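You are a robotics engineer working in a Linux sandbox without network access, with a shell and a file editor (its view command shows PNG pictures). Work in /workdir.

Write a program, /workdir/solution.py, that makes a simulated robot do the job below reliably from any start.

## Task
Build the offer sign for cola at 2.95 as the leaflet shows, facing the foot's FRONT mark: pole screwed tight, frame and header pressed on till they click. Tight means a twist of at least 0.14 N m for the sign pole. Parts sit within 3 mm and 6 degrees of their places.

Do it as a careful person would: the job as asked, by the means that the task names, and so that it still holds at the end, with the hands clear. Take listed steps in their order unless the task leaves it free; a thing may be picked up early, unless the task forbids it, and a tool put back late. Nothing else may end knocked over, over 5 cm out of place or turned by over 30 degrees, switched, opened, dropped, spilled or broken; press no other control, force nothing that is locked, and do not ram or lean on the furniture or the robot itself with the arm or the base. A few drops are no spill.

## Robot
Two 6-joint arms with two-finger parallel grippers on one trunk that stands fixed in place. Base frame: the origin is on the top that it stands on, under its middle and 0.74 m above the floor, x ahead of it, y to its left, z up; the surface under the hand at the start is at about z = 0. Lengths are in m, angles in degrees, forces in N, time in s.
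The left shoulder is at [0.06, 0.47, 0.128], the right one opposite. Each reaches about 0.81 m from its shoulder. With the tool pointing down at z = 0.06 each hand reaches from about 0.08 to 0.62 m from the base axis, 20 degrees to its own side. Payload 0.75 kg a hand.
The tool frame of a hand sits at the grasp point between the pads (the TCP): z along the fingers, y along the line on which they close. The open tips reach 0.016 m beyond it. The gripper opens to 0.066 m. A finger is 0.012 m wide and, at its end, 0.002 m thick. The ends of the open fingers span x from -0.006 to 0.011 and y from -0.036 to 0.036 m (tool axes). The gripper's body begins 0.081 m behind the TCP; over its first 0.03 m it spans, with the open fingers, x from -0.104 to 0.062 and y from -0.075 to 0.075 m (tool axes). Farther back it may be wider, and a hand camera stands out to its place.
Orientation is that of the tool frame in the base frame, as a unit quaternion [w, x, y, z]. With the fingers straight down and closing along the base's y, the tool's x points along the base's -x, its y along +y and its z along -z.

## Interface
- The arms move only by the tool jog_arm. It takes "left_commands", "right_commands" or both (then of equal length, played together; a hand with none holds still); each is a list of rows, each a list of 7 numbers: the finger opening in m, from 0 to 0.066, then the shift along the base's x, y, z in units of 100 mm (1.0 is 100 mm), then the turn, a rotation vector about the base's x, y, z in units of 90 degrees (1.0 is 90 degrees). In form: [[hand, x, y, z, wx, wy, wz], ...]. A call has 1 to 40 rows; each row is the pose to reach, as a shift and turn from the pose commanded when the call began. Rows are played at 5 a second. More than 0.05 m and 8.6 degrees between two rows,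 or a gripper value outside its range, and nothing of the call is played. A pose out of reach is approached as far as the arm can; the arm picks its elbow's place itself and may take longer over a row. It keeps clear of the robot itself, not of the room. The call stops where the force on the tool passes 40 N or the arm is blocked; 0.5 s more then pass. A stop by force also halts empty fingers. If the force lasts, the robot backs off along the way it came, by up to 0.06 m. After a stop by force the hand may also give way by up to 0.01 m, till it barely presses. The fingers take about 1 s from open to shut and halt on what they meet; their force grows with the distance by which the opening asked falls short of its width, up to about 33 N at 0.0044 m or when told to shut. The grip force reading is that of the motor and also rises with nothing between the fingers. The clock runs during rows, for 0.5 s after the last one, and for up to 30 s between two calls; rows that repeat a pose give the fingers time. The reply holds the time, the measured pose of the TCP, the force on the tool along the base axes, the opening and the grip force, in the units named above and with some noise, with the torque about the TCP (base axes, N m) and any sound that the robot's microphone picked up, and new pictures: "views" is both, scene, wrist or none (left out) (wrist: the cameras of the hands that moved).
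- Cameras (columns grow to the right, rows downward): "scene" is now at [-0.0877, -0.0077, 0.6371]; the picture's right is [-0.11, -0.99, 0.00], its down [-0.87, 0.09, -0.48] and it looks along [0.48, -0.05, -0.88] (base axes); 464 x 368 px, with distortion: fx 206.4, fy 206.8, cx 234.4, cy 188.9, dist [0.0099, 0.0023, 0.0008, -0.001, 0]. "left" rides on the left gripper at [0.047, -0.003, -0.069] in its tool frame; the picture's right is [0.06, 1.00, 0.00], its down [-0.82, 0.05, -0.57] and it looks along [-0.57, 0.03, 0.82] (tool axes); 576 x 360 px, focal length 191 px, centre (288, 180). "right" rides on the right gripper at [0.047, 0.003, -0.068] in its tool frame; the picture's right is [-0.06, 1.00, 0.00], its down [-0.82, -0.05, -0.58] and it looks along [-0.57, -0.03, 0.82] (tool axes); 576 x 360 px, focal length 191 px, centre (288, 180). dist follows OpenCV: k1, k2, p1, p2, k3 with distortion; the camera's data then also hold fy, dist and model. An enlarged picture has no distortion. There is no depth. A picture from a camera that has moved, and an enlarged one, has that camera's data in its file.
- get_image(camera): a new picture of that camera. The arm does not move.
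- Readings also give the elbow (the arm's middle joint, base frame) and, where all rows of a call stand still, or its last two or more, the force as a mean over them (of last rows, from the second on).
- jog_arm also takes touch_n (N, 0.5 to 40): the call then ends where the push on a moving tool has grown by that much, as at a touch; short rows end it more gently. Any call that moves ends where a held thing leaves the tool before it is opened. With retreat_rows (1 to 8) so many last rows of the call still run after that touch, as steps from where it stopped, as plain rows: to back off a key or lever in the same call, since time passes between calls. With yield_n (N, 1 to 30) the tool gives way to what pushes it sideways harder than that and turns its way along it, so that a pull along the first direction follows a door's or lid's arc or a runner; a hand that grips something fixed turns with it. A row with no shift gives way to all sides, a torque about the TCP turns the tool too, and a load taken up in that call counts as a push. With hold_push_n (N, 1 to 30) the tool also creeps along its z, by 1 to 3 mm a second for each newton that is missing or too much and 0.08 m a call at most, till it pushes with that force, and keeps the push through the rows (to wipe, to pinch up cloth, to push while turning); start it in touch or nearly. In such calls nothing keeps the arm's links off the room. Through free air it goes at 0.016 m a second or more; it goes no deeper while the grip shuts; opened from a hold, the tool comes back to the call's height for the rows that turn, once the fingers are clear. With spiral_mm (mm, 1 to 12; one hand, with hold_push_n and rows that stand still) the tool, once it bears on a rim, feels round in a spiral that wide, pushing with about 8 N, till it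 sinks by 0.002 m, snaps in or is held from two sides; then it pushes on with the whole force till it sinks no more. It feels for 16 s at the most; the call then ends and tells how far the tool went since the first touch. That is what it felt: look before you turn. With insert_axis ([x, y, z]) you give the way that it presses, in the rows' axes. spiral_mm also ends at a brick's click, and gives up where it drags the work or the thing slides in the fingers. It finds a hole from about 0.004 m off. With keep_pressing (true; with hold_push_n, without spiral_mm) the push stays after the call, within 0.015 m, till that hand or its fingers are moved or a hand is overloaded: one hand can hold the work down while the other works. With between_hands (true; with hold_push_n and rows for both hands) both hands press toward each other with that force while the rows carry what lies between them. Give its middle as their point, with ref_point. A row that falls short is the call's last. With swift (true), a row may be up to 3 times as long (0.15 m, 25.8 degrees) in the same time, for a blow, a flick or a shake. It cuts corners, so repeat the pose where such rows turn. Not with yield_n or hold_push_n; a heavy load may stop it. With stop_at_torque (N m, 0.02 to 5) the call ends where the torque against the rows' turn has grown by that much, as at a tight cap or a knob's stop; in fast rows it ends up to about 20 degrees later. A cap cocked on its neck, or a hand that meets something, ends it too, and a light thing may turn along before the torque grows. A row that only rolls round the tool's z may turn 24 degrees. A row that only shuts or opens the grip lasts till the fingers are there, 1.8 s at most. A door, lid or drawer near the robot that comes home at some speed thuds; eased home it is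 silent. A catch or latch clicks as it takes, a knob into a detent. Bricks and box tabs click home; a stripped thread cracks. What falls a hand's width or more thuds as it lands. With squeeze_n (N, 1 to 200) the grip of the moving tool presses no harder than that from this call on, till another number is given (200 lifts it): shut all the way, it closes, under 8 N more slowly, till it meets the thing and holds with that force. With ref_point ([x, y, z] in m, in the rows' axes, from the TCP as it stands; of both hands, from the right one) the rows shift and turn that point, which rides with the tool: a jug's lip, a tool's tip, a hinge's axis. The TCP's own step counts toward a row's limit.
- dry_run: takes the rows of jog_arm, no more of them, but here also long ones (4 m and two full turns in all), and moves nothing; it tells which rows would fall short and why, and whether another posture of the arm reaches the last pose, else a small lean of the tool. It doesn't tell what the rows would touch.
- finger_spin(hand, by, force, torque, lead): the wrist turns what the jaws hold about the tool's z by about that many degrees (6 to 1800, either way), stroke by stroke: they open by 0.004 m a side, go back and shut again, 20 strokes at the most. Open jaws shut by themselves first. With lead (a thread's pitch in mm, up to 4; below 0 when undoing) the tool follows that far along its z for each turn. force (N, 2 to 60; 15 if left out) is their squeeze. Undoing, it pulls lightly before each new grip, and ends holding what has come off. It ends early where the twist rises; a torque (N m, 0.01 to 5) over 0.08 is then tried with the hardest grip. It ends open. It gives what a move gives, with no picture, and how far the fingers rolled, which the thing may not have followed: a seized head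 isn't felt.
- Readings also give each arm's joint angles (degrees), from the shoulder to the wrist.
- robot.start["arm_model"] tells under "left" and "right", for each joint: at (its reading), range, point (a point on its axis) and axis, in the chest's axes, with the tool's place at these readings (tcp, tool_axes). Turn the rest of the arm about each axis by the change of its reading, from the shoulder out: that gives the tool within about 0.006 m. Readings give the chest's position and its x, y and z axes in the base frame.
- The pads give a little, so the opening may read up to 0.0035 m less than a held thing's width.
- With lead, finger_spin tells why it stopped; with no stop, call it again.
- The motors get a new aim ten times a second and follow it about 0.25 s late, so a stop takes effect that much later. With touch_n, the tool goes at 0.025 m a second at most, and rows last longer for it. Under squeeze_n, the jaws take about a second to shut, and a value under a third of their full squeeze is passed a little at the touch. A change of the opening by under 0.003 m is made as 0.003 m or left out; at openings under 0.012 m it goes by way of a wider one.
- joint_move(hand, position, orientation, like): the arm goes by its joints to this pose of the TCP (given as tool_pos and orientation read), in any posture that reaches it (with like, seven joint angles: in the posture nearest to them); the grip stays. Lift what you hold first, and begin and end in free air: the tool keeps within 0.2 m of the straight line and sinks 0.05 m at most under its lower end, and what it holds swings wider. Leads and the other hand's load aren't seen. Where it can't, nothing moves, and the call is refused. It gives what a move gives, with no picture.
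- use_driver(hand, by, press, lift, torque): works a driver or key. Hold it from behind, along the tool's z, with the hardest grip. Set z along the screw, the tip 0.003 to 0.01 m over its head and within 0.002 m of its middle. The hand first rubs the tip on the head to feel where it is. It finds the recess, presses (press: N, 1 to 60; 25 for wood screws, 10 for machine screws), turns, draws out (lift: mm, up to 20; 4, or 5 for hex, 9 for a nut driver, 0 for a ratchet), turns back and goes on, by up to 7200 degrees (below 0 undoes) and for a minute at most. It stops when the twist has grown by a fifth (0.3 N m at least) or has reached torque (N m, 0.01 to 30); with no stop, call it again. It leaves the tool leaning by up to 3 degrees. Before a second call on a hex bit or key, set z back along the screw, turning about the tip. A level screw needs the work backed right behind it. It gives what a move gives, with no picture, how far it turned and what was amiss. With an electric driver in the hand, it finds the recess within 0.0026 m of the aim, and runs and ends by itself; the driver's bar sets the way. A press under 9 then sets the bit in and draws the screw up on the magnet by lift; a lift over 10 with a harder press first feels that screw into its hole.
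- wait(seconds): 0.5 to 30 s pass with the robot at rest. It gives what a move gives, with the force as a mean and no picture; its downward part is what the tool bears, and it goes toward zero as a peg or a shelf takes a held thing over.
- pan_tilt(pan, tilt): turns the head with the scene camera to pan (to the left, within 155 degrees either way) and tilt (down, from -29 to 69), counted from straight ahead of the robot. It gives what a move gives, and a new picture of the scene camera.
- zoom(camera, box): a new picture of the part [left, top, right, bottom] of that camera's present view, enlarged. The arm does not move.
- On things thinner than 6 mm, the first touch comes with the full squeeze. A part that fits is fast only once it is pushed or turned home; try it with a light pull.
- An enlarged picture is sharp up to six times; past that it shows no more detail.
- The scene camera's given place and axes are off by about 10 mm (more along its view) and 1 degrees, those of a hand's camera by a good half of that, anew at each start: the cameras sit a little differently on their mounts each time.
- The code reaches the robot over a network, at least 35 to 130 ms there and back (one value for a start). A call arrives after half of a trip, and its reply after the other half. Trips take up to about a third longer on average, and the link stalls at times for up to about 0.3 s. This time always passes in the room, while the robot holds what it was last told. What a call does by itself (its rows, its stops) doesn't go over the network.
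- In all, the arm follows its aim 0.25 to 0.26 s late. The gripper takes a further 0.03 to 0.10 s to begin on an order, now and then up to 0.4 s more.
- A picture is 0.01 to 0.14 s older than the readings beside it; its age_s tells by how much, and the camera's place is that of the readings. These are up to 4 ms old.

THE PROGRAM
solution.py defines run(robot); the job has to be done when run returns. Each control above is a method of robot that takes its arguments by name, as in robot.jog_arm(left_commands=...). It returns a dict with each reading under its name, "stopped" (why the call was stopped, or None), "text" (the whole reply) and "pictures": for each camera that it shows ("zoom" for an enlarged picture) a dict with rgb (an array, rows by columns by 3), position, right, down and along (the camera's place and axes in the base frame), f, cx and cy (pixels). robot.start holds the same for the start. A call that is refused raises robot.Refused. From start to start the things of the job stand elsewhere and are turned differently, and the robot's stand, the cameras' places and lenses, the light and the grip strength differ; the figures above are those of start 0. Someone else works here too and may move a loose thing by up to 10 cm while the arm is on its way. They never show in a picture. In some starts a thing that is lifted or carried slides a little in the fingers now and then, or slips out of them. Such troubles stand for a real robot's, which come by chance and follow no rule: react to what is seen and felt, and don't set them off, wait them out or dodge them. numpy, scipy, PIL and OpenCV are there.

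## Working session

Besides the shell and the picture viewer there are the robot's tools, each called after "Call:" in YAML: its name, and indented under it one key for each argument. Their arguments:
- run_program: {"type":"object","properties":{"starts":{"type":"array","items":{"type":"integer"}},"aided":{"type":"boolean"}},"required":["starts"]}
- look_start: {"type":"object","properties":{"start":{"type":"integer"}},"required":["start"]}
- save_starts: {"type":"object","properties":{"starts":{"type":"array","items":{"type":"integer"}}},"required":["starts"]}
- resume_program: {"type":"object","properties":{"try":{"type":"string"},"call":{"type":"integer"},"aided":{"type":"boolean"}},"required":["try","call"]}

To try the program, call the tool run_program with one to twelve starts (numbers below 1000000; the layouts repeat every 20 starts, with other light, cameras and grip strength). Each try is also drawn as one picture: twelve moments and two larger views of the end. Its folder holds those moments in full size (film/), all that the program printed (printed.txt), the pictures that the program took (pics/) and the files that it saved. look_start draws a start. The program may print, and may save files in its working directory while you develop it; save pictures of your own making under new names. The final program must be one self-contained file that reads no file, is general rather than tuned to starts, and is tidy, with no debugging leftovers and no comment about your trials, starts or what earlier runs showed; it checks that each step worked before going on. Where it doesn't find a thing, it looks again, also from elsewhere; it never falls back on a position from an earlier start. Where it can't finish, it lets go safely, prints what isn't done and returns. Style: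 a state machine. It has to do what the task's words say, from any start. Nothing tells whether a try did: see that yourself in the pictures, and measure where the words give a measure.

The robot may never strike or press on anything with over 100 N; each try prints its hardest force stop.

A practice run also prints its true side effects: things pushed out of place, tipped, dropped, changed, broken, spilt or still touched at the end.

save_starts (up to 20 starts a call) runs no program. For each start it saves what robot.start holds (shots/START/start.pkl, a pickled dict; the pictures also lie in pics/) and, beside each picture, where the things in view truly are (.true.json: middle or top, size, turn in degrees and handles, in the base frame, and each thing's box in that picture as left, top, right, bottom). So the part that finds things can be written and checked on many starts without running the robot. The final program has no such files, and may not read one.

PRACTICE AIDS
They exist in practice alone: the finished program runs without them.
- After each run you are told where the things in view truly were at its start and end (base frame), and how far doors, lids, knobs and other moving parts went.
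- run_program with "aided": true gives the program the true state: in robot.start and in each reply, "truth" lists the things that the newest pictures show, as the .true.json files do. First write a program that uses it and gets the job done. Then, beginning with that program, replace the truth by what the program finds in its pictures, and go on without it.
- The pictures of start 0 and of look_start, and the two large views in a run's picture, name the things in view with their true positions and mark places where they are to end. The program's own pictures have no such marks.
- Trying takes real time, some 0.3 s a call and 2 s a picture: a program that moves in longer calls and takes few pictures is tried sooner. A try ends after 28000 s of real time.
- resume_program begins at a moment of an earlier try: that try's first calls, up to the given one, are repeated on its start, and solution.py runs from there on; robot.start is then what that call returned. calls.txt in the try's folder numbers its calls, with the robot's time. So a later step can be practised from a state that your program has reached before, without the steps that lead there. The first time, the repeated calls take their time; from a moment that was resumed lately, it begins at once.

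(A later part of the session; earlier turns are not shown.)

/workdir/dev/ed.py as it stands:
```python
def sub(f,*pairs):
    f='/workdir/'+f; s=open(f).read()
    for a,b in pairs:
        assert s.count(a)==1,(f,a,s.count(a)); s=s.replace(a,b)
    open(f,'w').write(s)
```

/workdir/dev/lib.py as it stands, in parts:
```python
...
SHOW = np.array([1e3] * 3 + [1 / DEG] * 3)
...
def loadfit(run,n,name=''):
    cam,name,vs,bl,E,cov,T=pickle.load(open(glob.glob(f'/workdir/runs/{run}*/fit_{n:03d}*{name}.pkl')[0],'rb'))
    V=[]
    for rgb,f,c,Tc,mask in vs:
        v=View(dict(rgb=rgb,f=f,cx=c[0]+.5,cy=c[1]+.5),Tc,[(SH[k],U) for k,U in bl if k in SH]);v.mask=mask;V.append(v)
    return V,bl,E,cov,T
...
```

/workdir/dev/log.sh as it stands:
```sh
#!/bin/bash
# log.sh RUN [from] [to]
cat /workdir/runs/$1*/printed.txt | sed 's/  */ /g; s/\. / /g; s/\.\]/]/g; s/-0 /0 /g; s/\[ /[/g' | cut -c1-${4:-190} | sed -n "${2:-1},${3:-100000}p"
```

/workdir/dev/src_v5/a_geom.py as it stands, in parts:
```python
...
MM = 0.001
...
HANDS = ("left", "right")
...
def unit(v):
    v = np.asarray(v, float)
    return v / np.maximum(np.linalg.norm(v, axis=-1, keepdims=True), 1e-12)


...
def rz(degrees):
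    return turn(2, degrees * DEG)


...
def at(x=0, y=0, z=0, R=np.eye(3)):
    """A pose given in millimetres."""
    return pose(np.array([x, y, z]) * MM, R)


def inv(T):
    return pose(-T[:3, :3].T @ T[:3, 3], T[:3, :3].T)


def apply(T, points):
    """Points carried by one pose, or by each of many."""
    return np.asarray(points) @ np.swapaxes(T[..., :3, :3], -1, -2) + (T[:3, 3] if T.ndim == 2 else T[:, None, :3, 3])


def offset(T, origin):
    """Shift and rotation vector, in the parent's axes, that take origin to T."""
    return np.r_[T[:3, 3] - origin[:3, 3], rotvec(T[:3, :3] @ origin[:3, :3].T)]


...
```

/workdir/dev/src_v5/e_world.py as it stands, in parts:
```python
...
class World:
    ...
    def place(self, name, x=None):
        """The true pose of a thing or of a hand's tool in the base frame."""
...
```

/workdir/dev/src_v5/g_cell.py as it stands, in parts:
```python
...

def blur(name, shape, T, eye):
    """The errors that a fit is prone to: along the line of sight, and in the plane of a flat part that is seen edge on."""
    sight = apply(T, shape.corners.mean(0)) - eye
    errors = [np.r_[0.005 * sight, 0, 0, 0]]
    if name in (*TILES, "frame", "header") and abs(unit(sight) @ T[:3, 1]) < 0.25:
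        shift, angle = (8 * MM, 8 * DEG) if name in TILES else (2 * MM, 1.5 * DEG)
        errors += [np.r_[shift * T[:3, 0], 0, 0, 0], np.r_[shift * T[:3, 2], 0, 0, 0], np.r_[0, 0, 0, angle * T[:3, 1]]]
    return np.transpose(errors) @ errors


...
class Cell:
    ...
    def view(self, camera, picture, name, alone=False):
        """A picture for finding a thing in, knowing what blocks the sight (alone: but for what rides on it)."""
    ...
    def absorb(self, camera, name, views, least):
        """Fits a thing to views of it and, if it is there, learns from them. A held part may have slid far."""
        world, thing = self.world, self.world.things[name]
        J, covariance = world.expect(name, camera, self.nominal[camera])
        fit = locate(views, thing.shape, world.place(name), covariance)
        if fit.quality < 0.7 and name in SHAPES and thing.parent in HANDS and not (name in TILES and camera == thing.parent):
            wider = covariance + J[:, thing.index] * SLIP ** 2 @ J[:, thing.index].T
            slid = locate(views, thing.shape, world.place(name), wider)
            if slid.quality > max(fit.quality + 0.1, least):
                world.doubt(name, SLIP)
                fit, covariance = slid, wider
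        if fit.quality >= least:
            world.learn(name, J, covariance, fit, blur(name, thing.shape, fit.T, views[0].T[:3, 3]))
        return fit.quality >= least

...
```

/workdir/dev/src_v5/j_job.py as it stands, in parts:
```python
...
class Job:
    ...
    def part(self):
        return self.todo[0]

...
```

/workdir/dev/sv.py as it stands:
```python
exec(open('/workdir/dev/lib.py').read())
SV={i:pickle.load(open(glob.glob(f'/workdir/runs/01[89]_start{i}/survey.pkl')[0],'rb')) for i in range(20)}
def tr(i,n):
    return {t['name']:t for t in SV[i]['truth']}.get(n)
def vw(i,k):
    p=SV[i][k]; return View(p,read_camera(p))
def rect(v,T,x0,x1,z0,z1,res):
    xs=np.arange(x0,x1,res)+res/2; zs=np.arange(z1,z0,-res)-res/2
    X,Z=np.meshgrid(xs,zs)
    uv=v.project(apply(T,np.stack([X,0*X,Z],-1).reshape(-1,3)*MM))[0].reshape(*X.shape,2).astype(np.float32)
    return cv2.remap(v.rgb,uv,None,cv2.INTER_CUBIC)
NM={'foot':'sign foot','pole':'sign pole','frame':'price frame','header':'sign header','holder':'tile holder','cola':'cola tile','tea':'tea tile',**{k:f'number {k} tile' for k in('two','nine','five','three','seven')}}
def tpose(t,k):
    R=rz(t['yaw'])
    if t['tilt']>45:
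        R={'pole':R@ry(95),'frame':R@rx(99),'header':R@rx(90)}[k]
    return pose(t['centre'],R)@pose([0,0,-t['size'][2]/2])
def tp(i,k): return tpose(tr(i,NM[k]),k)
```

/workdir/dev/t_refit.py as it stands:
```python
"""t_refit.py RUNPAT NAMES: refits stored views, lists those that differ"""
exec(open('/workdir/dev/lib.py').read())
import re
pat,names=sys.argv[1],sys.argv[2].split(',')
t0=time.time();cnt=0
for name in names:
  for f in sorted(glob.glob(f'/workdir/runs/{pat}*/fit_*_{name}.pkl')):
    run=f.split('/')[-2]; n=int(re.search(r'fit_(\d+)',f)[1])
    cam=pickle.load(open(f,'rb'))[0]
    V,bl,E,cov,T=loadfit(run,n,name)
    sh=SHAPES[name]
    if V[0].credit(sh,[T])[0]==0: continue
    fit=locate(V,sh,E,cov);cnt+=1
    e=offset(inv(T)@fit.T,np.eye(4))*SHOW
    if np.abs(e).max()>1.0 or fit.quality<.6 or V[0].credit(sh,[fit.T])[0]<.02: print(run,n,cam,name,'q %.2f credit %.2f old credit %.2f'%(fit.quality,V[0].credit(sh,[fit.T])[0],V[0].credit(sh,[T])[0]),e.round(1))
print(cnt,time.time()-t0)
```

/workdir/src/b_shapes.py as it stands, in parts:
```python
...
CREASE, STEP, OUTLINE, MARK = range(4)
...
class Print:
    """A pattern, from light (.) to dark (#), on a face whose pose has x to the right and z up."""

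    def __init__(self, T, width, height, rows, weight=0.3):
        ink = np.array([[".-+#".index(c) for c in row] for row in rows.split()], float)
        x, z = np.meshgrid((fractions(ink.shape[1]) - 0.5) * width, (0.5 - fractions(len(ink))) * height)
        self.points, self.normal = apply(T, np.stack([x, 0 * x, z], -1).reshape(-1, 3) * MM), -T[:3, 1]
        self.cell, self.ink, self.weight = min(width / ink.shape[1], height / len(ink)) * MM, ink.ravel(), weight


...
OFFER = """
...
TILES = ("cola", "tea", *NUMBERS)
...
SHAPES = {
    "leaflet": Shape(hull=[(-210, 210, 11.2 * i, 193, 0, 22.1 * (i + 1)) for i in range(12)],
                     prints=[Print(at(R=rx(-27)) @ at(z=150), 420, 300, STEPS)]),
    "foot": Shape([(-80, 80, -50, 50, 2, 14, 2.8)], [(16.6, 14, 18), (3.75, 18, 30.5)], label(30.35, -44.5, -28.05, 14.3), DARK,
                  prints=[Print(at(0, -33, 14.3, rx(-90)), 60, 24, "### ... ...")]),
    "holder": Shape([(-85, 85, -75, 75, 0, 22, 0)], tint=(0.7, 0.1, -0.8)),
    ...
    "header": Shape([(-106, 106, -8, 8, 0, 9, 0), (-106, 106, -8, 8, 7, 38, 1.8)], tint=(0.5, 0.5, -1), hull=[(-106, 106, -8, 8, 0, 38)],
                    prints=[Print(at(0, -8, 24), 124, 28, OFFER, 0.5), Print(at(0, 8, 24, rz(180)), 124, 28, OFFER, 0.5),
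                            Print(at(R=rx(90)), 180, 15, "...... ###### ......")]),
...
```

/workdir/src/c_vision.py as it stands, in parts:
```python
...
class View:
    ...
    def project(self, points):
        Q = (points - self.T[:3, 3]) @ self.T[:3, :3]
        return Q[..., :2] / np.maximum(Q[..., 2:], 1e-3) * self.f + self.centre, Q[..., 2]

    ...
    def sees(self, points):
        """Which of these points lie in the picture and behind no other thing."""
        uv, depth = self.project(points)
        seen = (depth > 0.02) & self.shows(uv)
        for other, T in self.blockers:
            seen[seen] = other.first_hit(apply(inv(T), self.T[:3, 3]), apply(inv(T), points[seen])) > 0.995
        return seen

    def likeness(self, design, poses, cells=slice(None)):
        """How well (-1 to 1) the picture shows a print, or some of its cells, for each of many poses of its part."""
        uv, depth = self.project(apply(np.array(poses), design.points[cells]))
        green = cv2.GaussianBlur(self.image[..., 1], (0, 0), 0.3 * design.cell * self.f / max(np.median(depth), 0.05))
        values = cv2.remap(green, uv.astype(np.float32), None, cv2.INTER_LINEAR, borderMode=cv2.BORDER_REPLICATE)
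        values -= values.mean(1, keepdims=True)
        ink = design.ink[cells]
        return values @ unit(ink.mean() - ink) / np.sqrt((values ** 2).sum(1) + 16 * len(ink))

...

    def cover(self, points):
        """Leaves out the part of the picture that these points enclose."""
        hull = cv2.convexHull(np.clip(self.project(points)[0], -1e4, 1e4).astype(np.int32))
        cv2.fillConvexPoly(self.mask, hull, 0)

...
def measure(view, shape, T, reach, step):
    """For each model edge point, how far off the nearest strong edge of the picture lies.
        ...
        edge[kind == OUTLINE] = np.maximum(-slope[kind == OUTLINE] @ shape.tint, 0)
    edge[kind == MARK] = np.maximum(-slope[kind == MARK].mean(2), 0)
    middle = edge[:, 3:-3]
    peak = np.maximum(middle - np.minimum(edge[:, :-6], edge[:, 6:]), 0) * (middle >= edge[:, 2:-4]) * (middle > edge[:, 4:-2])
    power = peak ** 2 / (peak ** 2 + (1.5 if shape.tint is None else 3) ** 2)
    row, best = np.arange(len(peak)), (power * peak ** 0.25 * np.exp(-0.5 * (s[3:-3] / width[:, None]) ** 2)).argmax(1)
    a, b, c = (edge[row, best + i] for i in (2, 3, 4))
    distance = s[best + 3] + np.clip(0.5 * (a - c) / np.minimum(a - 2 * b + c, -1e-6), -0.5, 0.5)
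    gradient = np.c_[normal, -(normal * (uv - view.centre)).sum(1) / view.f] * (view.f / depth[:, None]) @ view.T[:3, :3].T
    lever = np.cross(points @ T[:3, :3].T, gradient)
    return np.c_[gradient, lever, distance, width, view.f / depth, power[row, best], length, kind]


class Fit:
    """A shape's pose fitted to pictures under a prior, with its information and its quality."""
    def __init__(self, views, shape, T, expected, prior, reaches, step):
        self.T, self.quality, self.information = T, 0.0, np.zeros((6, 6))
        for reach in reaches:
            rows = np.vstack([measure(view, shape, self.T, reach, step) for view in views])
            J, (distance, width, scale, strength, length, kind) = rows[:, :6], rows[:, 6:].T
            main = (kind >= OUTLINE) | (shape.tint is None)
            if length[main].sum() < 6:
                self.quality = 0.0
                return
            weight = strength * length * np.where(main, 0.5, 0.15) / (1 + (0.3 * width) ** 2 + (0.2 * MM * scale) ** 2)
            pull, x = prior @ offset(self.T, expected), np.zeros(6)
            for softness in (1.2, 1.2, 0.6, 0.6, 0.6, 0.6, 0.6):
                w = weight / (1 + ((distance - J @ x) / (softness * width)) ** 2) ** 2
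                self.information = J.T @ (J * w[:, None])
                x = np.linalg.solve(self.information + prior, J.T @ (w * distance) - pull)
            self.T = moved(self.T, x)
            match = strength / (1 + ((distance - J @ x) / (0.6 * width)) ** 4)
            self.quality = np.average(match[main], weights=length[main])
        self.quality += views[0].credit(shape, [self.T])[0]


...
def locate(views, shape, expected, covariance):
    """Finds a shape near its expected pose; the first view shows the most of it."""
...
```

View /workdir/pics/m.png

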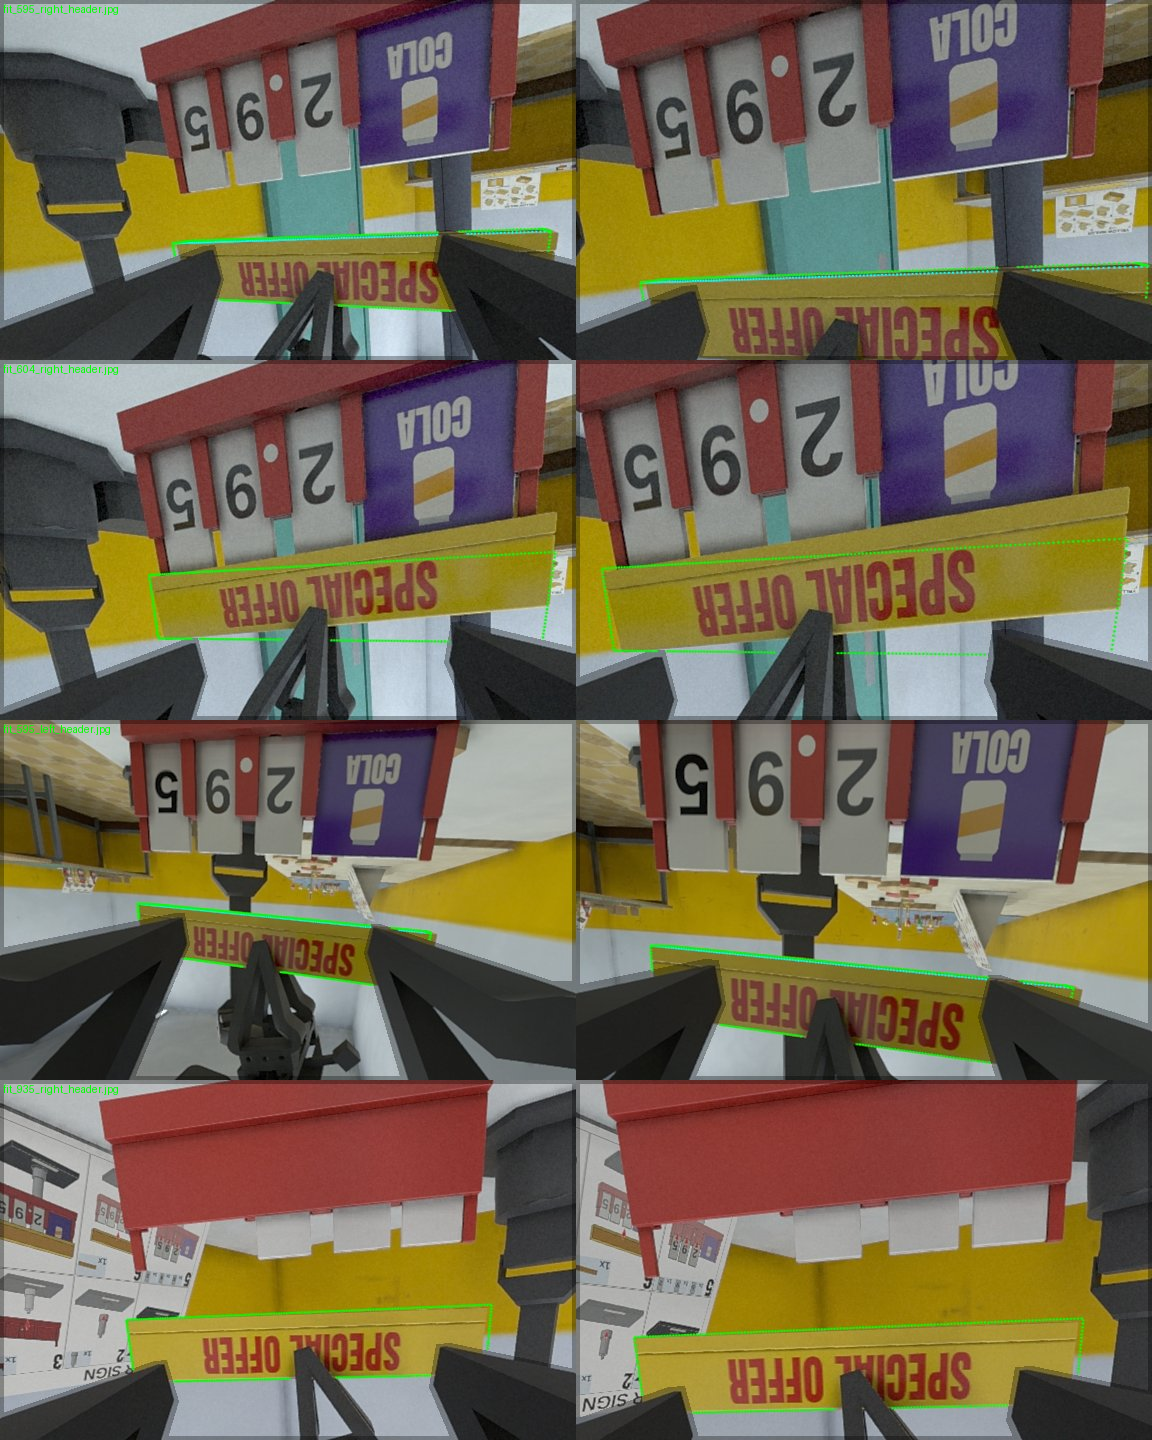

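```bash
cd /workdir && export OMP_NUM_THREADS=1 OPENBLAS_NUM_THREADS=1 && cat > /tmp/e.py <<'EOF'
exec(open('/workdir/dev/ed.py').read())
sub('src/b_shapes.py',
('''    """A pattern, from light (.) to dark (#), on a face whose pose has x to the right and z up."""

    def __init__(self, T, width, height, rows, weight=0.3):''','''    """A pattern, from light (.) to dark (#), on a face whose pose has x to the right and z up. An exact one serves to measure by."""

    def __init__(self, T, width, height, rows, exact=False):'''),
("self.cell, self.ink, self.weight = min(width / ink.shape[1], height / len(ink)) * MM, ink.ravel(), weight","self.cell, self.ink, self.exact = min(width / ink.shape[1], height / len(ink)) * MM, ink.ravel(), exact"),
("Print(at(0, -8, 24), 124, 28, OFFER, 0.5), Print(at(0, 8, 24, rz(180)), 124, 28, OFFER, 0.5)","Print(at(0, -8, 24), 124, 28, OFFER, True), Print(at(0, 8, 24, rz(180)), 124, 28, OFFER, True)"))
s=open('/workdir/src/c_vision.py').read()
a=s.index('    def likeness(');b=s.index('    def cover(')
s=s[:a]+'''    def shades(self, design, points):
        """The picture's brightness at these points, blurred to the fineness of a print."""
        uv, depth = self.project(points)
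        green = cv2.GaussianBlur(self.image[..., 1], (0, 0), 0.3 * design.cell * self.f / max(np.median(depth), 0.05))
        return cv2.remap(green, uv.astype(np.float32), None, cv2.INTER_LINEAR, borderMode=cv2.BORDER_REPLICATE)

    def likeness(self, design, poses, cells=slice(None)):
        """How well (-1 to 1) the picture shows a print, or some of its cells, for each of many poses of its part."""
        values, ink = self.shades(design, apply(np.array(poses), design.points[cells])), design.ink[cells]
        values -= values.mean(1, keepdims=True)
        return values @ unit(ink.mean() - ink) / np.sqrt((values ** 2).sum(1) + 16 * len(ink))

    def prints(self, shape, T):
        """The shape's prints that show, each with its visible cells."""
        facing = [design for design in shape.prints if unit(apply(inv(T), self.T[:3, 3]) - design.points.mean(0)) @ design.normal > 0.25]
        shown = [(design, self.sees(apply(T, design.points))) for design in facing]
        return [(design, cells) for design, cells in shown if cells.mean() > 0.6]

    def credit(self, shape, poses):
        """What the prints that show at the first of these poses speak for each of them, or against it."""
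        return sum(((0.5 if design.exact else 0.3) * (self.likeness(design, poses, cells) - 0.35)
                    for design, cells in self.prints(shape, poses[0])), np.zeros(len(poses)))

'''+s[b:]
s=s.replace('''    gradient = np.c_[normal, -(normal * (uv - view.centre)).sum(1) / view.f] * (view.f / depth[:, None]) @ view.T[:3, :3].T
    lever = np.cross(points @ T[:3, :3].T, gradient)
    return np.c_[gradient, lever, distance, width, view.f / depth, power[row, best], length, kind]
''','''    return np.c_[view.derivative(T, points, normal), distance, width, view.f / depth, power[row, best], length, kind]


def measure_print(view, design, cells, T):
    """Rows like those of edges: for each cell of a print, how far off the picture has its shade."""
    points, ink = apply(T, design.points[cells]), design.ink[cells]
    scale = view.f / view.project(points)[1]
    here, right, left, down, up = view.shades(design, points + np.array([0 * X, X, -X, Y, -Y])[:, None] @ view.T[:3, :3].T / scale[:, None])
    slope = np.c_[right - left, down - up] / 2
    size, one = np.linalg.norm(slope, axis=1) + 1e-6, np.ones(len(ink))
    distance = (np.polyval(np.polyfit(ink, here, 1), ink) - here) / size
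    strength = max(view.likeness(design, [T], cells)[0], 0) ** 2 * size ** 2 / (size ** 2 + np.mean(size ** 2))
    return np.c_[view.derivative(T, design.points[cells], unit(slope)), distance, design.cell * scale / 2, scale, strength, one, CREASE * one]
''')
s=s.replace('''    def cover(self, points):''','''    def derivative(self, T, points, normal):
        """How many pixels the points of a part move along these normals as its pose changes."""
        uv, depth = self.project(apply(T, points))
        gradient = np.c_[normal, -(normal * (uv - self.centre)).sum(1) / self.f] * (self.f / depth[:, None]) @ self.T[:3, :3].T
        return np.c_[gradient, np.cross(points @ T[:3, :3].T, gradient)]

    def cover(self, points):''')
s=s.replace('''            rows = np.vstack([measure(view, shape, self.T, reach, step) for view in views])
''','''            rows = np.vstack([measure(view, shape, self.T, reach, step) for view in views]
                             + [measure_print(views[0], design, cells, self.T) for design, cells in views[0].prints(shape, self.T) if design.exact])
''')
open('/workdir/src/c_vision.py','w').write(s)
EOF
python3 /tmp/e.py
cat > dev/t_head2.py <<'EOF'
exec(open('/workdir/dev/lib.py').read())
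import re
from scipy.optimize import minimize
sh=SHAPES['header']
for run,n in [('028_start21',551),('028_start29',562),('028_start30',718),('028_start36',681),('024_start35',569),('024_start26',626),('024_start22',632),('023_start13',531)]:
    V,bl,E,cov,T=loadfit(run,n,'header')
    P=sh.prints; sh.prints=()
    f0=Fit(V,sh,T,E,np.linalg.inv(cov*25),np.array([.7,.5,.3,.3])*MM,2*MM); sh.prints=P
    f1=Fit(V,sh,T,E,np.linalg.inv(cov*25),np.array([.7,.5,.3,.3])*MM,2*MM)
    d,c=V[0].prints(sh,f0.T)[0]
    def f(p):
        D=Print(at(p[0],-8,24+p[1]) if d is P[0] else at(p[0],8,24+p[1],rz(180)),124+p[2],28+p[3],OFFER)
        return -V[0].likeness(D,[f0.T],c)[0]
    r=minimize(f,np.zeros(4),method='Powell')
    print(run,n,d is P[0],r.x.round(2),round(r.fun,3),round(f(np.zeros(4)),3),(offset(inv(f0.T)@f1.T,np.eye(4))*SHOW).round(2),'q %.2f'%f1.quality)
EOF
python3 dev/t_head2.py; python3 dev/t_refit.py 028 header & python3 dev/t_refit.py 024 header > /tmp/o2; wait; cat /tmp/o2
```

```text
028_start21 551 False [-0.47 -0.32 -0.05 -1.11] -0.964 -0.93 [-0.17 -0.46  0.05 -0.59 -0.    0.1 ] q 1.12
028_start29 562 True [ 0.86  0.01 -0.29 -0.2 ] -0.967 -0.868 [ 0.89  1.32 -0.64 -2.69 -0.06 -0.38] q 1.09
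028_start30 718 True [ 0.26 -0.18 -0.78 -0.85] -0.954 -0.932 [ 0.13 -0.03 -0.   -0.02  0.01  0.14] q 1.20
028_start36 681 False [-2.93  0.05  0.03 -0.08] -0.937 -0.354 [-0.23  0.93  0.09  0.45  0.    0.14] q 0.79
024_start35 569 False [-0.9  -0.09 -0.07 -0.45] -0.957 -0.858 [-0.42  0.23  0.02 -0.08 -0.02  0.34] q 1.05
024_start26 626 True [ 0.33 -0.14 -0.05 -0.77] -0.957 -0.937 [0.28 0.12 0.02 0.26 0.01 0.1 ] q 1.13
024_start22 632 True [ 0.3  -0.22 -0.7  -0.82] -0.953 -0.932 [0.09 0.02 0.01 0.15 0.02 0.17] q 1.02
023_start13 531 True [-0.72 -0.19 -0.16 -0.92] -0.954 -0.878 [-0.45  0.07 -0.03 -0.05 -0.06 -0.51] q 0.93
028_start29 546 right header q 0.88 credit 0.24 old credit -0.06 [ 0.  -0.5 -9.1 -0.5  0.   0.2]
028_start36 650 right header q 0.65 credit 0.17 old credit -0.07 [-7.2  0.5 -0.  -0.1 -0.  -0.3]
028_start36 669 right header q 0.61 credit 0.21 old credit 0.01 [-0.3 -0.3 -8.8  0.8 -0.2 -0.1]
28 11.728229284286499
024_start22 15 scene header q 1.25 credit 0.28 old credit 0.29 [ 0.3 -0.7  1.3 -0.6  0.4  0.3]
024_start22 595 right header q 0.78 credit 0.12 old credit -0.05 [-2.1 -1.2  0.3 -2.1 -0.   0. ]
024_start22 604 right header q 0.06 credit -0.05 old credit -0.09 [-0.2 -0.1 -1.3  0.  -0.7  0.1]
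024_start26 552 left header q 1.24 credit 0.26 old credit 0.22 [-0.2  1.   0.1 -0.3 -0.   0.2]
024_start26 595 left header q 0.67 credit -0.12 old credit 0.04 [ 1.8 -1.6  0.1 -0.9  0.  -0.2]
024_start35 515 left header q 0.82 credit 0.17 old credit 0.14 [-0.2  1.1  0.4  1.8  0.1  0. ]
024_start35 532 left header q 0.80 credit 0.19 old credit 0.09 [-1.2  0.2  0.2  0.1  0.1  0.2]
024_start35 554 left header q 0.81 credit 0.20 old credit 0.10 [-1.3  0.   0.2  0.   0.1  0.2]
024_start36 1004 right header q 0.75 credit 0.22 old credit 0.20 [-0.9 -1.6 -0.1 -1.9  0.1 -0.3]
024_start36 882 left header q 1.26 credit 0.28 old credit 0.25 [ 0.1  1.   0.1 -0.3  0.   0.2]
024_start36 966 right header q 0.60 credit 0.22 old credit 0.19 [-0.7 -0.3 -0.1  0.1  0.1 -0.2]
024_start36 977 right header q 0.46 credit 0.18 old credit 0.07 [-0.9  0.   0.9  0.7  0.5 -0.1]
024_start36 993 right header q 0.62 credit 0.22 old credit 0.14 [-1.2 -1.8  1.3 -1.5 -0.8 -0. ]
46 19.635567665100098
```

```bash
cd /workdir && export OMP_NUM_THREADS=1 OPENBLAS_NUM_THREADS=1 && cat > /tmp/e.py <<'EOF'
exec(open('/workdir/dev/ed.py').read())
sub('src/b_shapes.py',("Print(at(0, -8, 24), 124, 28, OFFER, True), Print(at(0, 8, 24, rz(180)), 124, 28, OFFER, True)","Print(at(0, -8, 23.9), 123.7, 27.3, OFFER, True), Print(at(0, 8, 23.9, rz(180)), 123.7, 27.3, OFFER, True)"))
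sub('src/g_cell.py',("if fit.quality < 0.7 and","if fit.quality < 0.8 and"))
EOF
python3 /tmp/e.py; bash dev/log.sh 028_start36 1 100000 170 | awk '/== hand_over frame/{f=1} /== mount frame/{f=0} f' | head -24;  bash dev/log.sh 028_start36 1 100000 170 | grep -B6 -A8 '#342 '; bash dev/log.sh 028_start29 1 100000 170 | grep -B4 -A8 '#178 '; python3 dev/mont.py 2 1.0 1.0 runs/028_start36/fit_166*.jpg runs/028_start36/fit_169*.jpg runs/028_start36/fit_342*two.jpg runs/028_start29/fit_178*frame.jpg
```

```text
== hand_over frame #151 t=270.7 cpu=45 right pad [0 0 14] z [-0.2 0 -1 ] x [-1 0 0.2] open 44
 #155 left sees frame: q 0.88 off [0.4 -0.7 -2.3 0 1.7 -0.6] chi 1 
 #159 right sees frame: q 0.84 off [4 1.5 -2.2 0.7 1.8 -0.3] chi 2 
 #162 right sees frame: q 0.86 off [0.7 -0.7 1.5 -0.1 0.2 0.4] chi 2 
 there? False [-1.2 0.9 -25.4 0.2 -0.9 0.3]
 #164 arrive right: [-1.4 1.5 2.1] [0.4 0.5 1.2 0 -0.3 0.3]
 #166 right sees frame: q 0.70 off [-2 -2.6 1.9 -0.7 -1.3 0.3] chi 6 SLID from q 0.42
 there? False [-1.8 -1.9 2.8 -0.7 -0.3 1.8]
 #167 arrive right: [0.1 0.3 1.3 -0.1 -0.2 0.3]
 #169 right sees frame: q 0.81 off [-0.5 -1.9 1.8 -0.7 -0.6 0.6] chi 5 SLID from q 0.68
 there? True [-0.6 -0.8 2 -0.6 -0.4 1 ]
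 #171 right shut on 23.8 force 32.9
 #175 right sees frame: q 0.69 off [0.6 -1.2 1 -1.2 -0.1 1.4] chi 2 
 there? True [-1.2 -0.3 -0.4 -0.1 -0.3 0.1]
 #328 left shut on 2.9 force 33.2
 #331 left sees two: q 0.50 off [0.1 0.9 -0.7 0.6 -0.2 -0.7] chi 1 REJECTED
== hand_over two #331 t=589.2 cpu=78 right pad [9 0 14] z [-1 0 0] x [0 0 1] open 24
 #334 left sees two: q 0.66 off [-0.7 2.7 -1.6 1.9 0.4 -0.6] chi 1 
 #338 right sees two: q 0.91 off [2.4 2.1 0.6 2.1 -0.2 0.2] chi 1 
 #342 right sees two: q 0.92 off [-3.1 15.5 -10.8 6.9 1.2 0 ] chi 3 SLID from q 0.61
 #345 right sees two: q 0.96 off [-1 0 -0.9 -0.4 0 0.2] chi 0 
 there? False [-7.4 1.9 -24.9 -1.1 -2.3 1 ]
 #348 arrive right: [-4.1 1 3.5] [-1.7 0.6 2.8] [-1.5 -0.5 1.6 -0.4 -0.5 0.7]
 #350 right sees two: q 0.88 off [1.7 -10.7 6.3 -0.5 -0.2 0.1] chi 6 
 there? False [-5.2 0.1 5.7 -0.5 1.3 0.9]
 #351 arrive right: [0.1 -0.1 1.8 -0.2 -0.6 0.6]
 #353 right sees two: q 0.90 off [1.1 -6.9 4.1 0.8 0 -0.1] chi 4 
 there? False [-1.2 0 4.1 -0.4 0 0.6]
 there? True [-1.2 -1 -0.7 0 0.2 -0.1]
 #172 left shut on 23.5 force 32.6
 #175 left sees frame: q 0.74 off [0 0.2 0.3 0.4 0.1 0.1] chi 0 
== hand_over frame #175 t=338.0 cpu=51 right pad [0 0 14] z [-0.2 0 -1 ] x [-1 0 0.2] open 44
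 #178 left sees frame: q 0.84 off [15.2 6.3 -2.6 4.6 -7.2 8.3] chi 2 SLID from q 0.51
 #182 right sees frame: q 0.84 off [4.5 -3.1 -4.2 -0.2 0 -0.7] chi 2 
 #185 right sees frame: q 0.89 off [-0.9 -0.9 -0.8 0 0.2 -0.3] chi 1 
 there? False [11.7 1 -27.9 -0.7 0.6 1.2]
 #188 arrive right: [9.7 2.5 0 ] [2.3 -0.5 -1.6] [0.8 -0.6 0.3 -0.1 -0.1 0.2]
 #190 right sees frame: q 0.79 off [-1.5 -1.3 0.3 -0.1 0 -0.3] chi 2 
 there? True [1.3 -1.2 1.3 0.1 0 0.2]
 #192 right shut on 23.8 force 33.0
 #196 right sees frame: q 0.73 off [-2.1 0.1 1.4 -0.5 0 -0.4] chi 1 
```

View /workdir/pics/m.png

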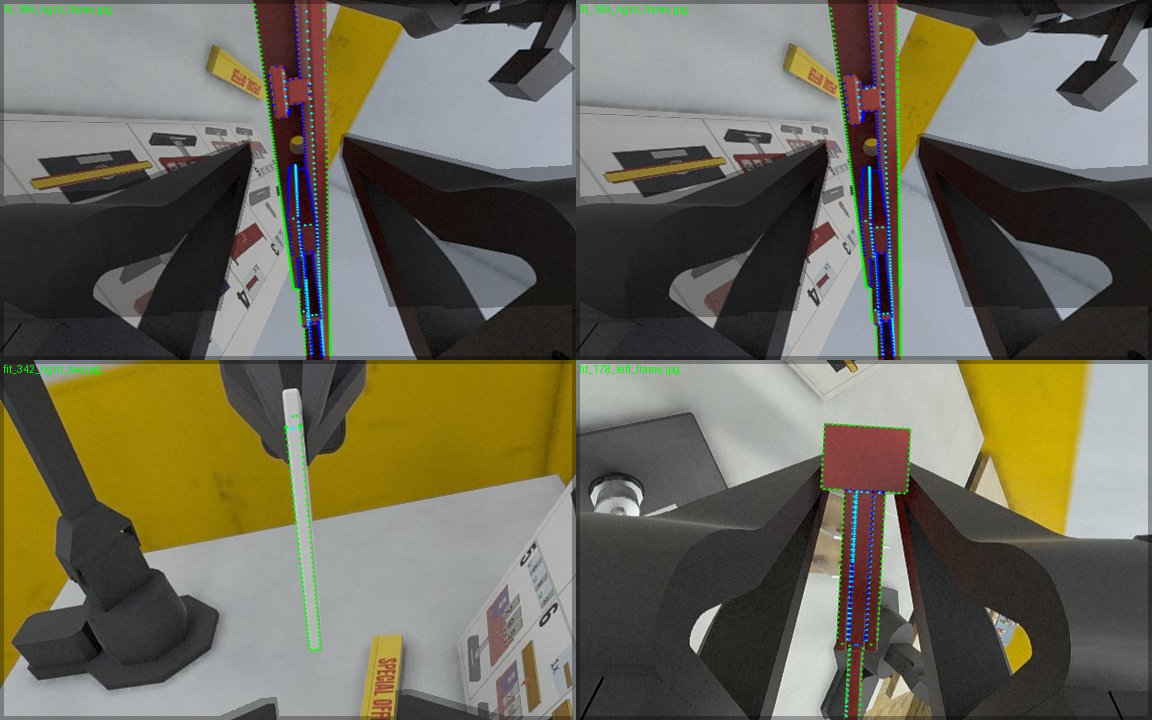

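```bash
cd /workdir && export OMP_NUM_THREADS=1 OPENBLAS_NUM_THREADS=1 && cat > /tmp/e.py <<'EOF'
exec(open('/workdir/dev/ed.py').read())
sub('src/g_cell.py',
('''def blur(name, shape, T, eye):
    """The errors that a fit is prone to: along the line of sight, and in the plane of a flat part that is seen edge on."""
    sight = apply(T, shape.corners.mean(0)) - eye
    errors = [np.r_[0.005 * sight, 0, 0, 0]]
    if name in (*TILES, "frame", "header") and abs(unit(sight) @ T[:3, 1]) < 0.25:
''','''def edge_on(T, eye):
    return abs(unit(T[:3, 3] - eye) @ T[:3, 1]) < 0.25


def blur(name, shape, T, eye):
    """The errors that a fit is prone to: along the line of sight, and in the plane of a flat part that is seen edge on."""
    errors = [np.r_[0.005 * (apply(T, shape.corners.mean(0)) - eye), 0, 0, 0]]
    if name in (*TILES, "frame", "header") and edge_on(T, eye):
'''),
('''        fit = locate(views, thing.shape, world.place(name), covariance)
        if fit.quality < 0.8 and name in SHAPES and thing.parent in HANDS and not (name in TILES and camera == thing.parent):
''','''        fit, eye = locate(views, thing.shape, world.place(name), covariance), views[0].T[:3, 3]
        if fit.quality < 0.8 and name in SHAPES and thing.parent in HANDS and not (name in TILES and edge_on(fit.T, eye)):
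'''),
("blur(name, thing.shape, fit.T, views[0].T[:3, 3])","blur(name, thing.shape, fit.T, eye)"))
EOF
python3 /tmp/e.py; bash dev/log.sh 028_start30 1 100000 230 | grep -E "arrive|== mount|push" | awk '{n=gsub(/\[/,"["); if(n>=4|| /mount|push/) print}'
```

```text
 #28 arrive left: [2.7 -0.2 -8.9] [0.7 1.8 0 ] [0.3 1.2 0.3] [0.8 0.3 -0.9 0 -0.1 -0.3]
== mount pole #56 t=100.0 cpu=34 right pad [-0.3 -0.1 43.5] z [0 0 -1] x [-0.9 -0.5 0 ] open 42
 #72 arrive right: [-4 -1.2 -1.1] [1 1.3 -1.2] [1.6 -0.5 1.4] [-0.8 -1.5 -2.2] [1 -0.5 -1.2] [0.3 0.7 0.6] [-1.1 1 0.2 -0.1 0.1 -0.3]
 #77 arrive right: [0.1 -0.6 -0.1] [-0.6 -1.1 -0.9] [0.5 -0.9 -0.7] [0.7 1.4 1 ] [0.3 -0.2 -0.7 0 0 0.1]
 #102 arrive left: [0.6 -1.5 6.6] [0.5 -1.2 0.5] [0.4 -1.7 0.7] [-0.1 0.1 1.3 0 0 -0.1]
== mount pole #131 t=266.9 cpu=67 right pad [-0.1 -2.8 44.6] z [0 0 -1] x [0 -1 -0] open 42
 #147 arrive right: [2.6 -3.6 2 ] [2.6 1.5 2 ] [-1.1 1.9 -2.4] [-1.1 1.1 -1 ] [0.1 -0.7 -0.9] [-1.1 -2.3 -1 ] [0.1 0 -0.6 0 -0.1 0 ]
 #154 arrive right: [-1.4 -0.6 0.5] [-0.1 0.7 -0.7] [1.5 1.5 0.1] [1.8 -0.7 -0.3] [-0.8 -1.3 0.3] [0.7 1.9 -0.1] [-1.7 -0.3 0.8 0.1 0.2 0.1]
 #167 arrive right: [0 -1 -0.8] [0.8 0.7 -1.4] [-1 -0.6 1.5] [-0.6 1.6 1 ] [0.1 -1.1 -1.3] [1 -0.1 0.3] [-0.7 0.1 -0.1 0 -0.1 0.1]
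 #168 push 0: off [0.2 -0.4 -0.1 0 -0.2 -0.3] F [0.8, 3.6, 4.0]
 #176 push -3: off [0.2 -0.4 -0.3 0.1 0 -0.2] F [1.1, 4.4, 4.6]
 #234 arrive right: [1.5 -1.9 -0.6] [2.3 -0.2 1.4] [1.5 -0.3 -0.9] [-1.3 1.7 0.3] [0.4 -1 -0.6] [0.2 0.5 0.4 -0.2 0.1 -0.3]
== mount frame #284 t=568.5 cpu=87 right pad [-0.4 0 14.1] z [0 0 -1] x [-1 0 0] open 44
 #304 push -6: off [0.8 -0.5 0.4 0 -0.4 0 ] F [0.2, 2.3, 15.6]
 #312 push -12: off [0.5 -0.4 1.5 0.4 -0.1 -0.3] F [0.3, 1.3, 19.5]
 #313 push -17: off [-0.1 -0.8 0.8 0.3 -0.2 -0.3] F [2.4, 7.8, 24.0]
== mount cola #340 t=648.3 cpu=97 right pad [1.1 0 59.1] z [0 0 -1] x [1 0 0] open 24
 #356 arrive right: [6.2 1.3 -1.4] [1.9 -0.9 -0.8] [-1.1 1 -0.8] [0.4 1.3 0.7] [-0.8 -0.3 -1 ] [-0.6 1.9 1.2] [1 0.1 0.8 0 0 0.2]
 #366 push 0: off [0 -1.2 -0.6 0 -0.1 0.2] F [0.4, 0.1, 1.5]
 #374 push -3: off [0 -0.8 -0.3 0 0.1 -0.1] F [0.9, 1.4, 10.4]
 #396 arrive right: [5.1 0.7 -1.7] [-0.3 -1.6 -0.6] [-0.9 -1.5 -0.2] [0.9 0.5 -2.5] [-0.7 -0.2 0.5 0.2 0 0 ]
== mount two #403 t=754.8 cpu=108 right pad [0.1 0 59.8] z [0.3 0 -1 ] x [1 0 0.3] open 24
 #419 arrive right: [6.4 -0.3 -1.7] [0.8 0.8 1.1] [0.3 2.5 2 ] [1.3 0.9 0.5] [-0.4 -1 -0.6] [-1.2 0.7 0 ] [0.2 0.9 -1.9 0.1 -0.1 -0.2]
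 #426 arrive right: [-0.7 -0.4 -1.2] [-0.3 -1.6 -0.4] [-0.5 2.3 0.5] [1.6 0.6 -0.1] [0.8 -0.4 0.8] [-0.5 1.3 0.9] [0.8 -0.1 0.2 0.2 0 -0.2]
 #437 arrive right: [-1.5 -0.8 0.7] [1.4 1.6 -1.2] [-1.7 -2.2 1.2] [-0.6 -0.5 -1 ] [0 0.3 -0.2 0 0.1 0.2]
 #438 push 0: off [0.3 -0.4 -0.7 -0.1 0 -0.4] F [0.6, 1.3, 2.3]
 #446 push -3: off [-0.3 -0.8 2.3 0.3 -0.1 0.1] F [0.7, 0.9, 9.9]
 #467 arrive right: [3 -2.4 -4.5] [2.4 -0.9 -2.3] [1.7 -2.7 -1.6] [-0.4 -0.4 0.2 0.3 0.3 0.2]
== mount nine #474 t=883.6 cpu=119 right pad [0.7 0 60.1] z [0.3 0 -1 ] x [1 0 0.3] open 24
 #487 arrive right: [4.4 4.6 -3.8] [1.3 1.3 1.3] [-1.2 -0.2 0.4] [0.6 0.2 1.5 0 -0.2 -0.2]
 #502 arrive right: [-0.6 -0.7 0.4] [-0.7 -0.8 0.5] [-0.2 0.7 2.1] [-1.3 0.3 2.7] [0.3 1.8 0.1] [0.5 1.3 0.7] [-0.7 -1.1 -2.1 0 0 0 ]
 #503 push 0: off [0.5 0.7 0.1 -0.1 -0.1 -0.2] F [-0.4, -0.8, 1.5]
 #511 push -3: off [0.8 0 0.3 0.2 0 -0.2] F [0.3, 2.7, 9.0]
 #557 arrive left: [8.2 24.6 -3.7] [2.9 2 -1.7] [0.8 2.7 0.5] [0.4 1.7 0.3] [-0.4 -0.9 0 -0.1 0.2 0 ]
== mount five #593 t=1102.0 cpu=130 right pad [-1.8 0 60.3] z [0.5 0 -0.9] x [-0.9 0 -0.5] open 24
 #609 arrive right: [-9.8 0.3 0.4] [-3.3 -0.6 -12.4] [-0.7 0 0 ] [-1.4 1.3 -3.5] [-0.2 -0.8 -1.9] [-0.4 1.1 -1 ] [0.5 0.4 0.6 -0.2 -0.1 0 ]
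 #614 arrive right: [-0.8 -0.7 3 ] [0.9 -0.4 -0.9] [-1.2 1.8 0.4] [1 -0.8 0.8] [-0.5 0.4 -1.1 0 0.1 0.2]
 #627 arrive right: [-0.4 1 0.5] [0.7 0.8 0.5] [-1 -0.5 -0.1] [-1.9 -0.3 -1.7] [0.3 1 -1.5] [-0.7 -0.8 1.3] [-0.4 1.3 -0.8 0 0 -0.1]
 #637 arrive right: [0 -1.2 -0.1] [0.8 -0.4 1.2] [0 -0.5 1.8] [0 -0.1 0.3 0 0 0 ]
 #638 push 0: off [-0.2 -0.1 1 0.1 0 0.1] F [-0.2, 0.4, 2.5]
 #646 push -3: off [0.5 -1.4 0.4 0.3 0.2 -0.4] F [2.9, 6.7, 5.1]
== mount header #672 t=1238.1 cpu=138 left pad [-1.3 0.1 28 ] z [-0.3 0 -1 ] x [-1 0 0.3] open 36
 #685 arrive left: [-7.1 -1.8 -12.3] [-0.7 -1.5 -2.6] [0.1 0.8 2 ] [0.5 -0.5 1 0.1 0.1 -0.1]
 #699 arrive left: [1.9 0.9 0.7] [-1.3 0.7 2.1] [-1.1 -0.8 2.1] [0.4 -1.6 -1.8] [-1.3 -0.3 -0.2] [-1.2 1.6 -2.2] [1 -2 -0.4 -0.3 0 0 ]
 #700 push -6: off [-0.4 1.5 1.1 -0.2 0 0 ] F [2.6, -5.4, 13.8]
 #708 push -12: off [-1.1 1.5 0.9 -0.1 -0.1 -0.1] F [1.9, -9.0, 17.0]
 #709 push -17: off [-1.6 1.3 0.1 -0.1 -0.1 -0.1] F [2.4, -13.4, 21.7]
```

```bash
cd /workdir && export OMP_NUM_THREADS=1 OPENBLAS_NUM_THREADS=1 && cat dev/t_survey.py; ls shots | tr '\n' ' '
```

```text
exec(open('/workdir/dev/sv.py').read())
class Fake:
    def __init__(s,i):
        s.d=SV[i]; st=pickle.load(open(f'/workdir/shots/{i}/start.pkl','rb')); s.start={**st,**s.d['readings'],'pictures':st['pictures']}; s.n=0
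    def zoom(s,camera,box):
        s.n+=1
        L=s.start['pictures']['scene']; f=L['f']*464/(box[2]-box[0]); cx=(L['cx']-box[0])*f/L['f']; cy=(L['cy']-box[1])*f/L['f']
        U,V=np.meshgrid(np.arange(464)+.5,np.arange(368)+.5); x,y=(U-cx)/f,(V-cy)/f
        out=np.zeros((368,464,3),np.uint8)
        for p in sorted((s.d[k] for k in('raw','area','far','foot','pole','frame','header','holder') if k in s.d),key=lambda p:p['f']):
            if p['f']>1.6*f: continue
            uv=np.float32(np.dstack([x*p['f']+p['cx']-.5,y*p['f']+p['cy']-.5])); ok=(uv>=0).all(2)&(uv[...,0]<463)&(uv[...,1]<367)
            if ok.mean()>.6 or p is s.d['raw']: out[ok]=cv2.remap(p['rgb'],uv,None,cv2.INTER_CUBIC,borderMode=cv2.BORDER_REPLICATE)[ok]
        return dict(pictures=dict(zoom={**L,'rgb':out,'f':f,'cx':cx,'cy':cy}))
    def pan_tilt(s,**k): raise Trouble('pan')
_ev=evidence; EV=[]
def evidence(view,name,fit):
    e=_ev(view,name,fit); EV.append((e,fit.quality,fit.T)); return e
if __name__=='__main__':
  for i in map(int,sys.argv[1:]):
    c=Cell(Fake(i)); s=Survey(c); t0=time.time(); print('== start',i)
    for n in('leaflet','foot','holder','frame','header','tiles','pole'):
        EV.clear(); t1=time.time()
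        try: s.find(n) or (_ for _ in ()).throw(Trouble())
        except Trouble as e: print('  ',n,'FAILED',[round(e[0],2) for e in EV]); continue
        if n=='tiles': print('   tiles',[(k,*(c.world.relative(k)[:2,3]*1e3).round().astype(int).tolist()) for k in('cola','two','nine','five')]); continue
        if n=='leaflet':
            t=tr(i,n); T=pose([*t['centre'][:2],0],rz(t['yaw']))@at(0,-96.5) if t else np.eye(4)
        else: T=tp(i,n)
        E=c.world.place(n); e=offset(E,T)*SHOW
        if n=='pole': e[3:]=np.cross(T[:3,2],E[:3,2])/DEG; e[3]+=0 if T[:3,2]@E[:3,2]>0 else 180
        other=[x[0] for x in EV if (np.abs(offset(x[2],E)[3:]).max()>20*DEG if n!='pole' else x[2][:3,2]@E[:3,2]<.9)]
        print('  ',n,e.round(0),'best %.2f q %.2f next %.2f'%(*max([x[:2] for x in EV],default=(0,0)),max(other,default=0)),'n',len(EV),'%.1fs'%(time.time()-t1))
    pickle.dump((c.world.x,c.world.P,{k:(t.parent,t.reference,t.index) for k,t in c.world.things.items()}),open(f'/workdir/dev/found_{i}.pkl','wb'))
def restored(i):
    c=Cell(Fake(i)); x,P,th=pickle.load(open(f'/workdir/dev/found_{i}.pkl','rb')); w=c.world; w.x,w.P=x,P
    for k,(p,r,ix) in th.items(): w.things[k]=Thing(SHAPES[k],p,r,ix); w.slots[k]=ix
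    return c
0 1 10 11 12 13 14 15 16 17 18 19 2 3 4 5 6 7 8 9 
```

```bash
cd /workdir && export OMP_NUM_THREADS=1 OPENBLAS_NUM_THREADS=1 && (timeout 560 python3 dev/t_survey.py 0 1 2 3 4 5 6 7 8 9 > /tmp/s1 2>&1 & timeout 560 python3 dev/t_survey.py 10 11 12 13 14 15 16 17 18 19 > /tmp/s2 2>&1; wait); python3 - <<'EOF'
import re
rows={}
for l in open('/tmp/s1').read().split('\n')+open('/tmp/s2').read().split('\n'):
    if l.startswith('=='): st=l.split()[-1]; continue
    m=re.match(r'\s+(\w+) \[(.*?)\] best (\S+) q (\S+) next (\S+)',l)
    if m:
        e=[abs(float(v)) for v in m[2].split()]; rows.setdefault(m[1],[]).append((st,max(e[:3]),max(e[3:]),float(m[3]),float(m[3])-float(m[5])))
    elif 'tiles [' not in l and l: print(st,l)
for k,v in rows.items(): print(k,len(v),'pos',max(v,key=lambda r:r[1])[:2],'ang',[(r[0],r[2]) for r in v if r[2]>6],'minbest',min(r[3] for r in v),'margins',sorted((round(r[4],2),r[0]) for r in v)[:3])
EOF
```

```text
Traceback (most recent call last):
  File "<stdin>", line 8, in <module>
NameError: name 'st' is not defined. Did you mean: 'set'?
```

```bash
cd /workdir && head -20 /tmp/s1; cat dev/sv.py
```

```text
Traceback (most recent call last):
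  File "/workdir/dev/t_survey.py", line 1, in <module>
    exec(open('/workdir/dev/sv.py').read())
    ~~~~^^^^^^^^^^^^^^^^^^^^^^^^^^^^^^^^^^^
  File "<string>", line 2, in <module>
IndexError: list index out of range
exec(open('/workdir/dev/lib.py').read())
SV={i:pickle.load(open(glob.glob(f'/workdir/runs/01[89]_start{i}/survey.pkl')[0],'rb')) for i in range(20)}
def tr(i,n):
    return {t['name']:t for t in SV[i]['truth']}.get(n)
def vw(i,k):
    p=SV[i][k]; return View(p,read_camera(p))
def rect(v,T,x0,x1,z0,z1,res):
    xs=np.arange(x0,x1,res)+res/2; zs=np.arange(z1,z0,-res)-res/2
    X,Z=np.meshgrid(xs,zs)
    uv=v.project(apply(T,np.stack([X,0*X,Z],-1).reshape(-1,3)*MM))[0].reshape(*X.shape,2).astype(np.float32)
    return cv2.remap(v.rgb,uv,None,cv2.INTER_CUBIC)
NM={'foot':'sign foot','pole':'sign pole','frame':'price frame','header':'sign header','holder':'tile holder','cola':'cola tile','tea':'tea tile',**{k:f'number {k} tile' for k in('two','nine','five','three','seven')}}
def tpose(t,k):
    R=rz(t['yaw'])
    if t['tilt']>45:
        R={'pole':R@ry(95),'frame':R@rx(99),'header':R@rx(90)}[k]
    return pose(t['centre'],R)@pose([0,0,-t['size'][2]/2])
def tp(i,k): return tpose(tr(i,NM[k]),k)
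```

```bash
cd /workdir && ls runs | tr '\n' ' '; echo; find . -name 'survey.pkl' | head -30
```

```text
010_start13 011_start13 012_start13 013_start13 014_start13 015_start13 016_start13 017_start13 018_start0 018_start1 018_start2 018_start3 018_start4 018_start5 018_start6 018_start7 018_start8 018_start9 020_start6 021_start13 022_start13 023_start0 023_start13 024_start22 024_start26 024_start29 024_start30 024_start35 024_start36 025_start22 026_start22 027_start22 028_start21 028_start29 028_start30 028_start36 
./runs/018_start7/survey.pkl
./runs/018_start3/survey.pkl
./runs/018_start2/survey.pkl
./runs/018_start4/survey.pkl
./runs/018_start0/survey.pkl
./runs/018_start5/survey.pkl
./runs/018_start6/survey.pkl
./runs/018_start1/survey.pkl
./runs/018_start9/survey.pkl
./runs/018_start8/survey.pkl
```

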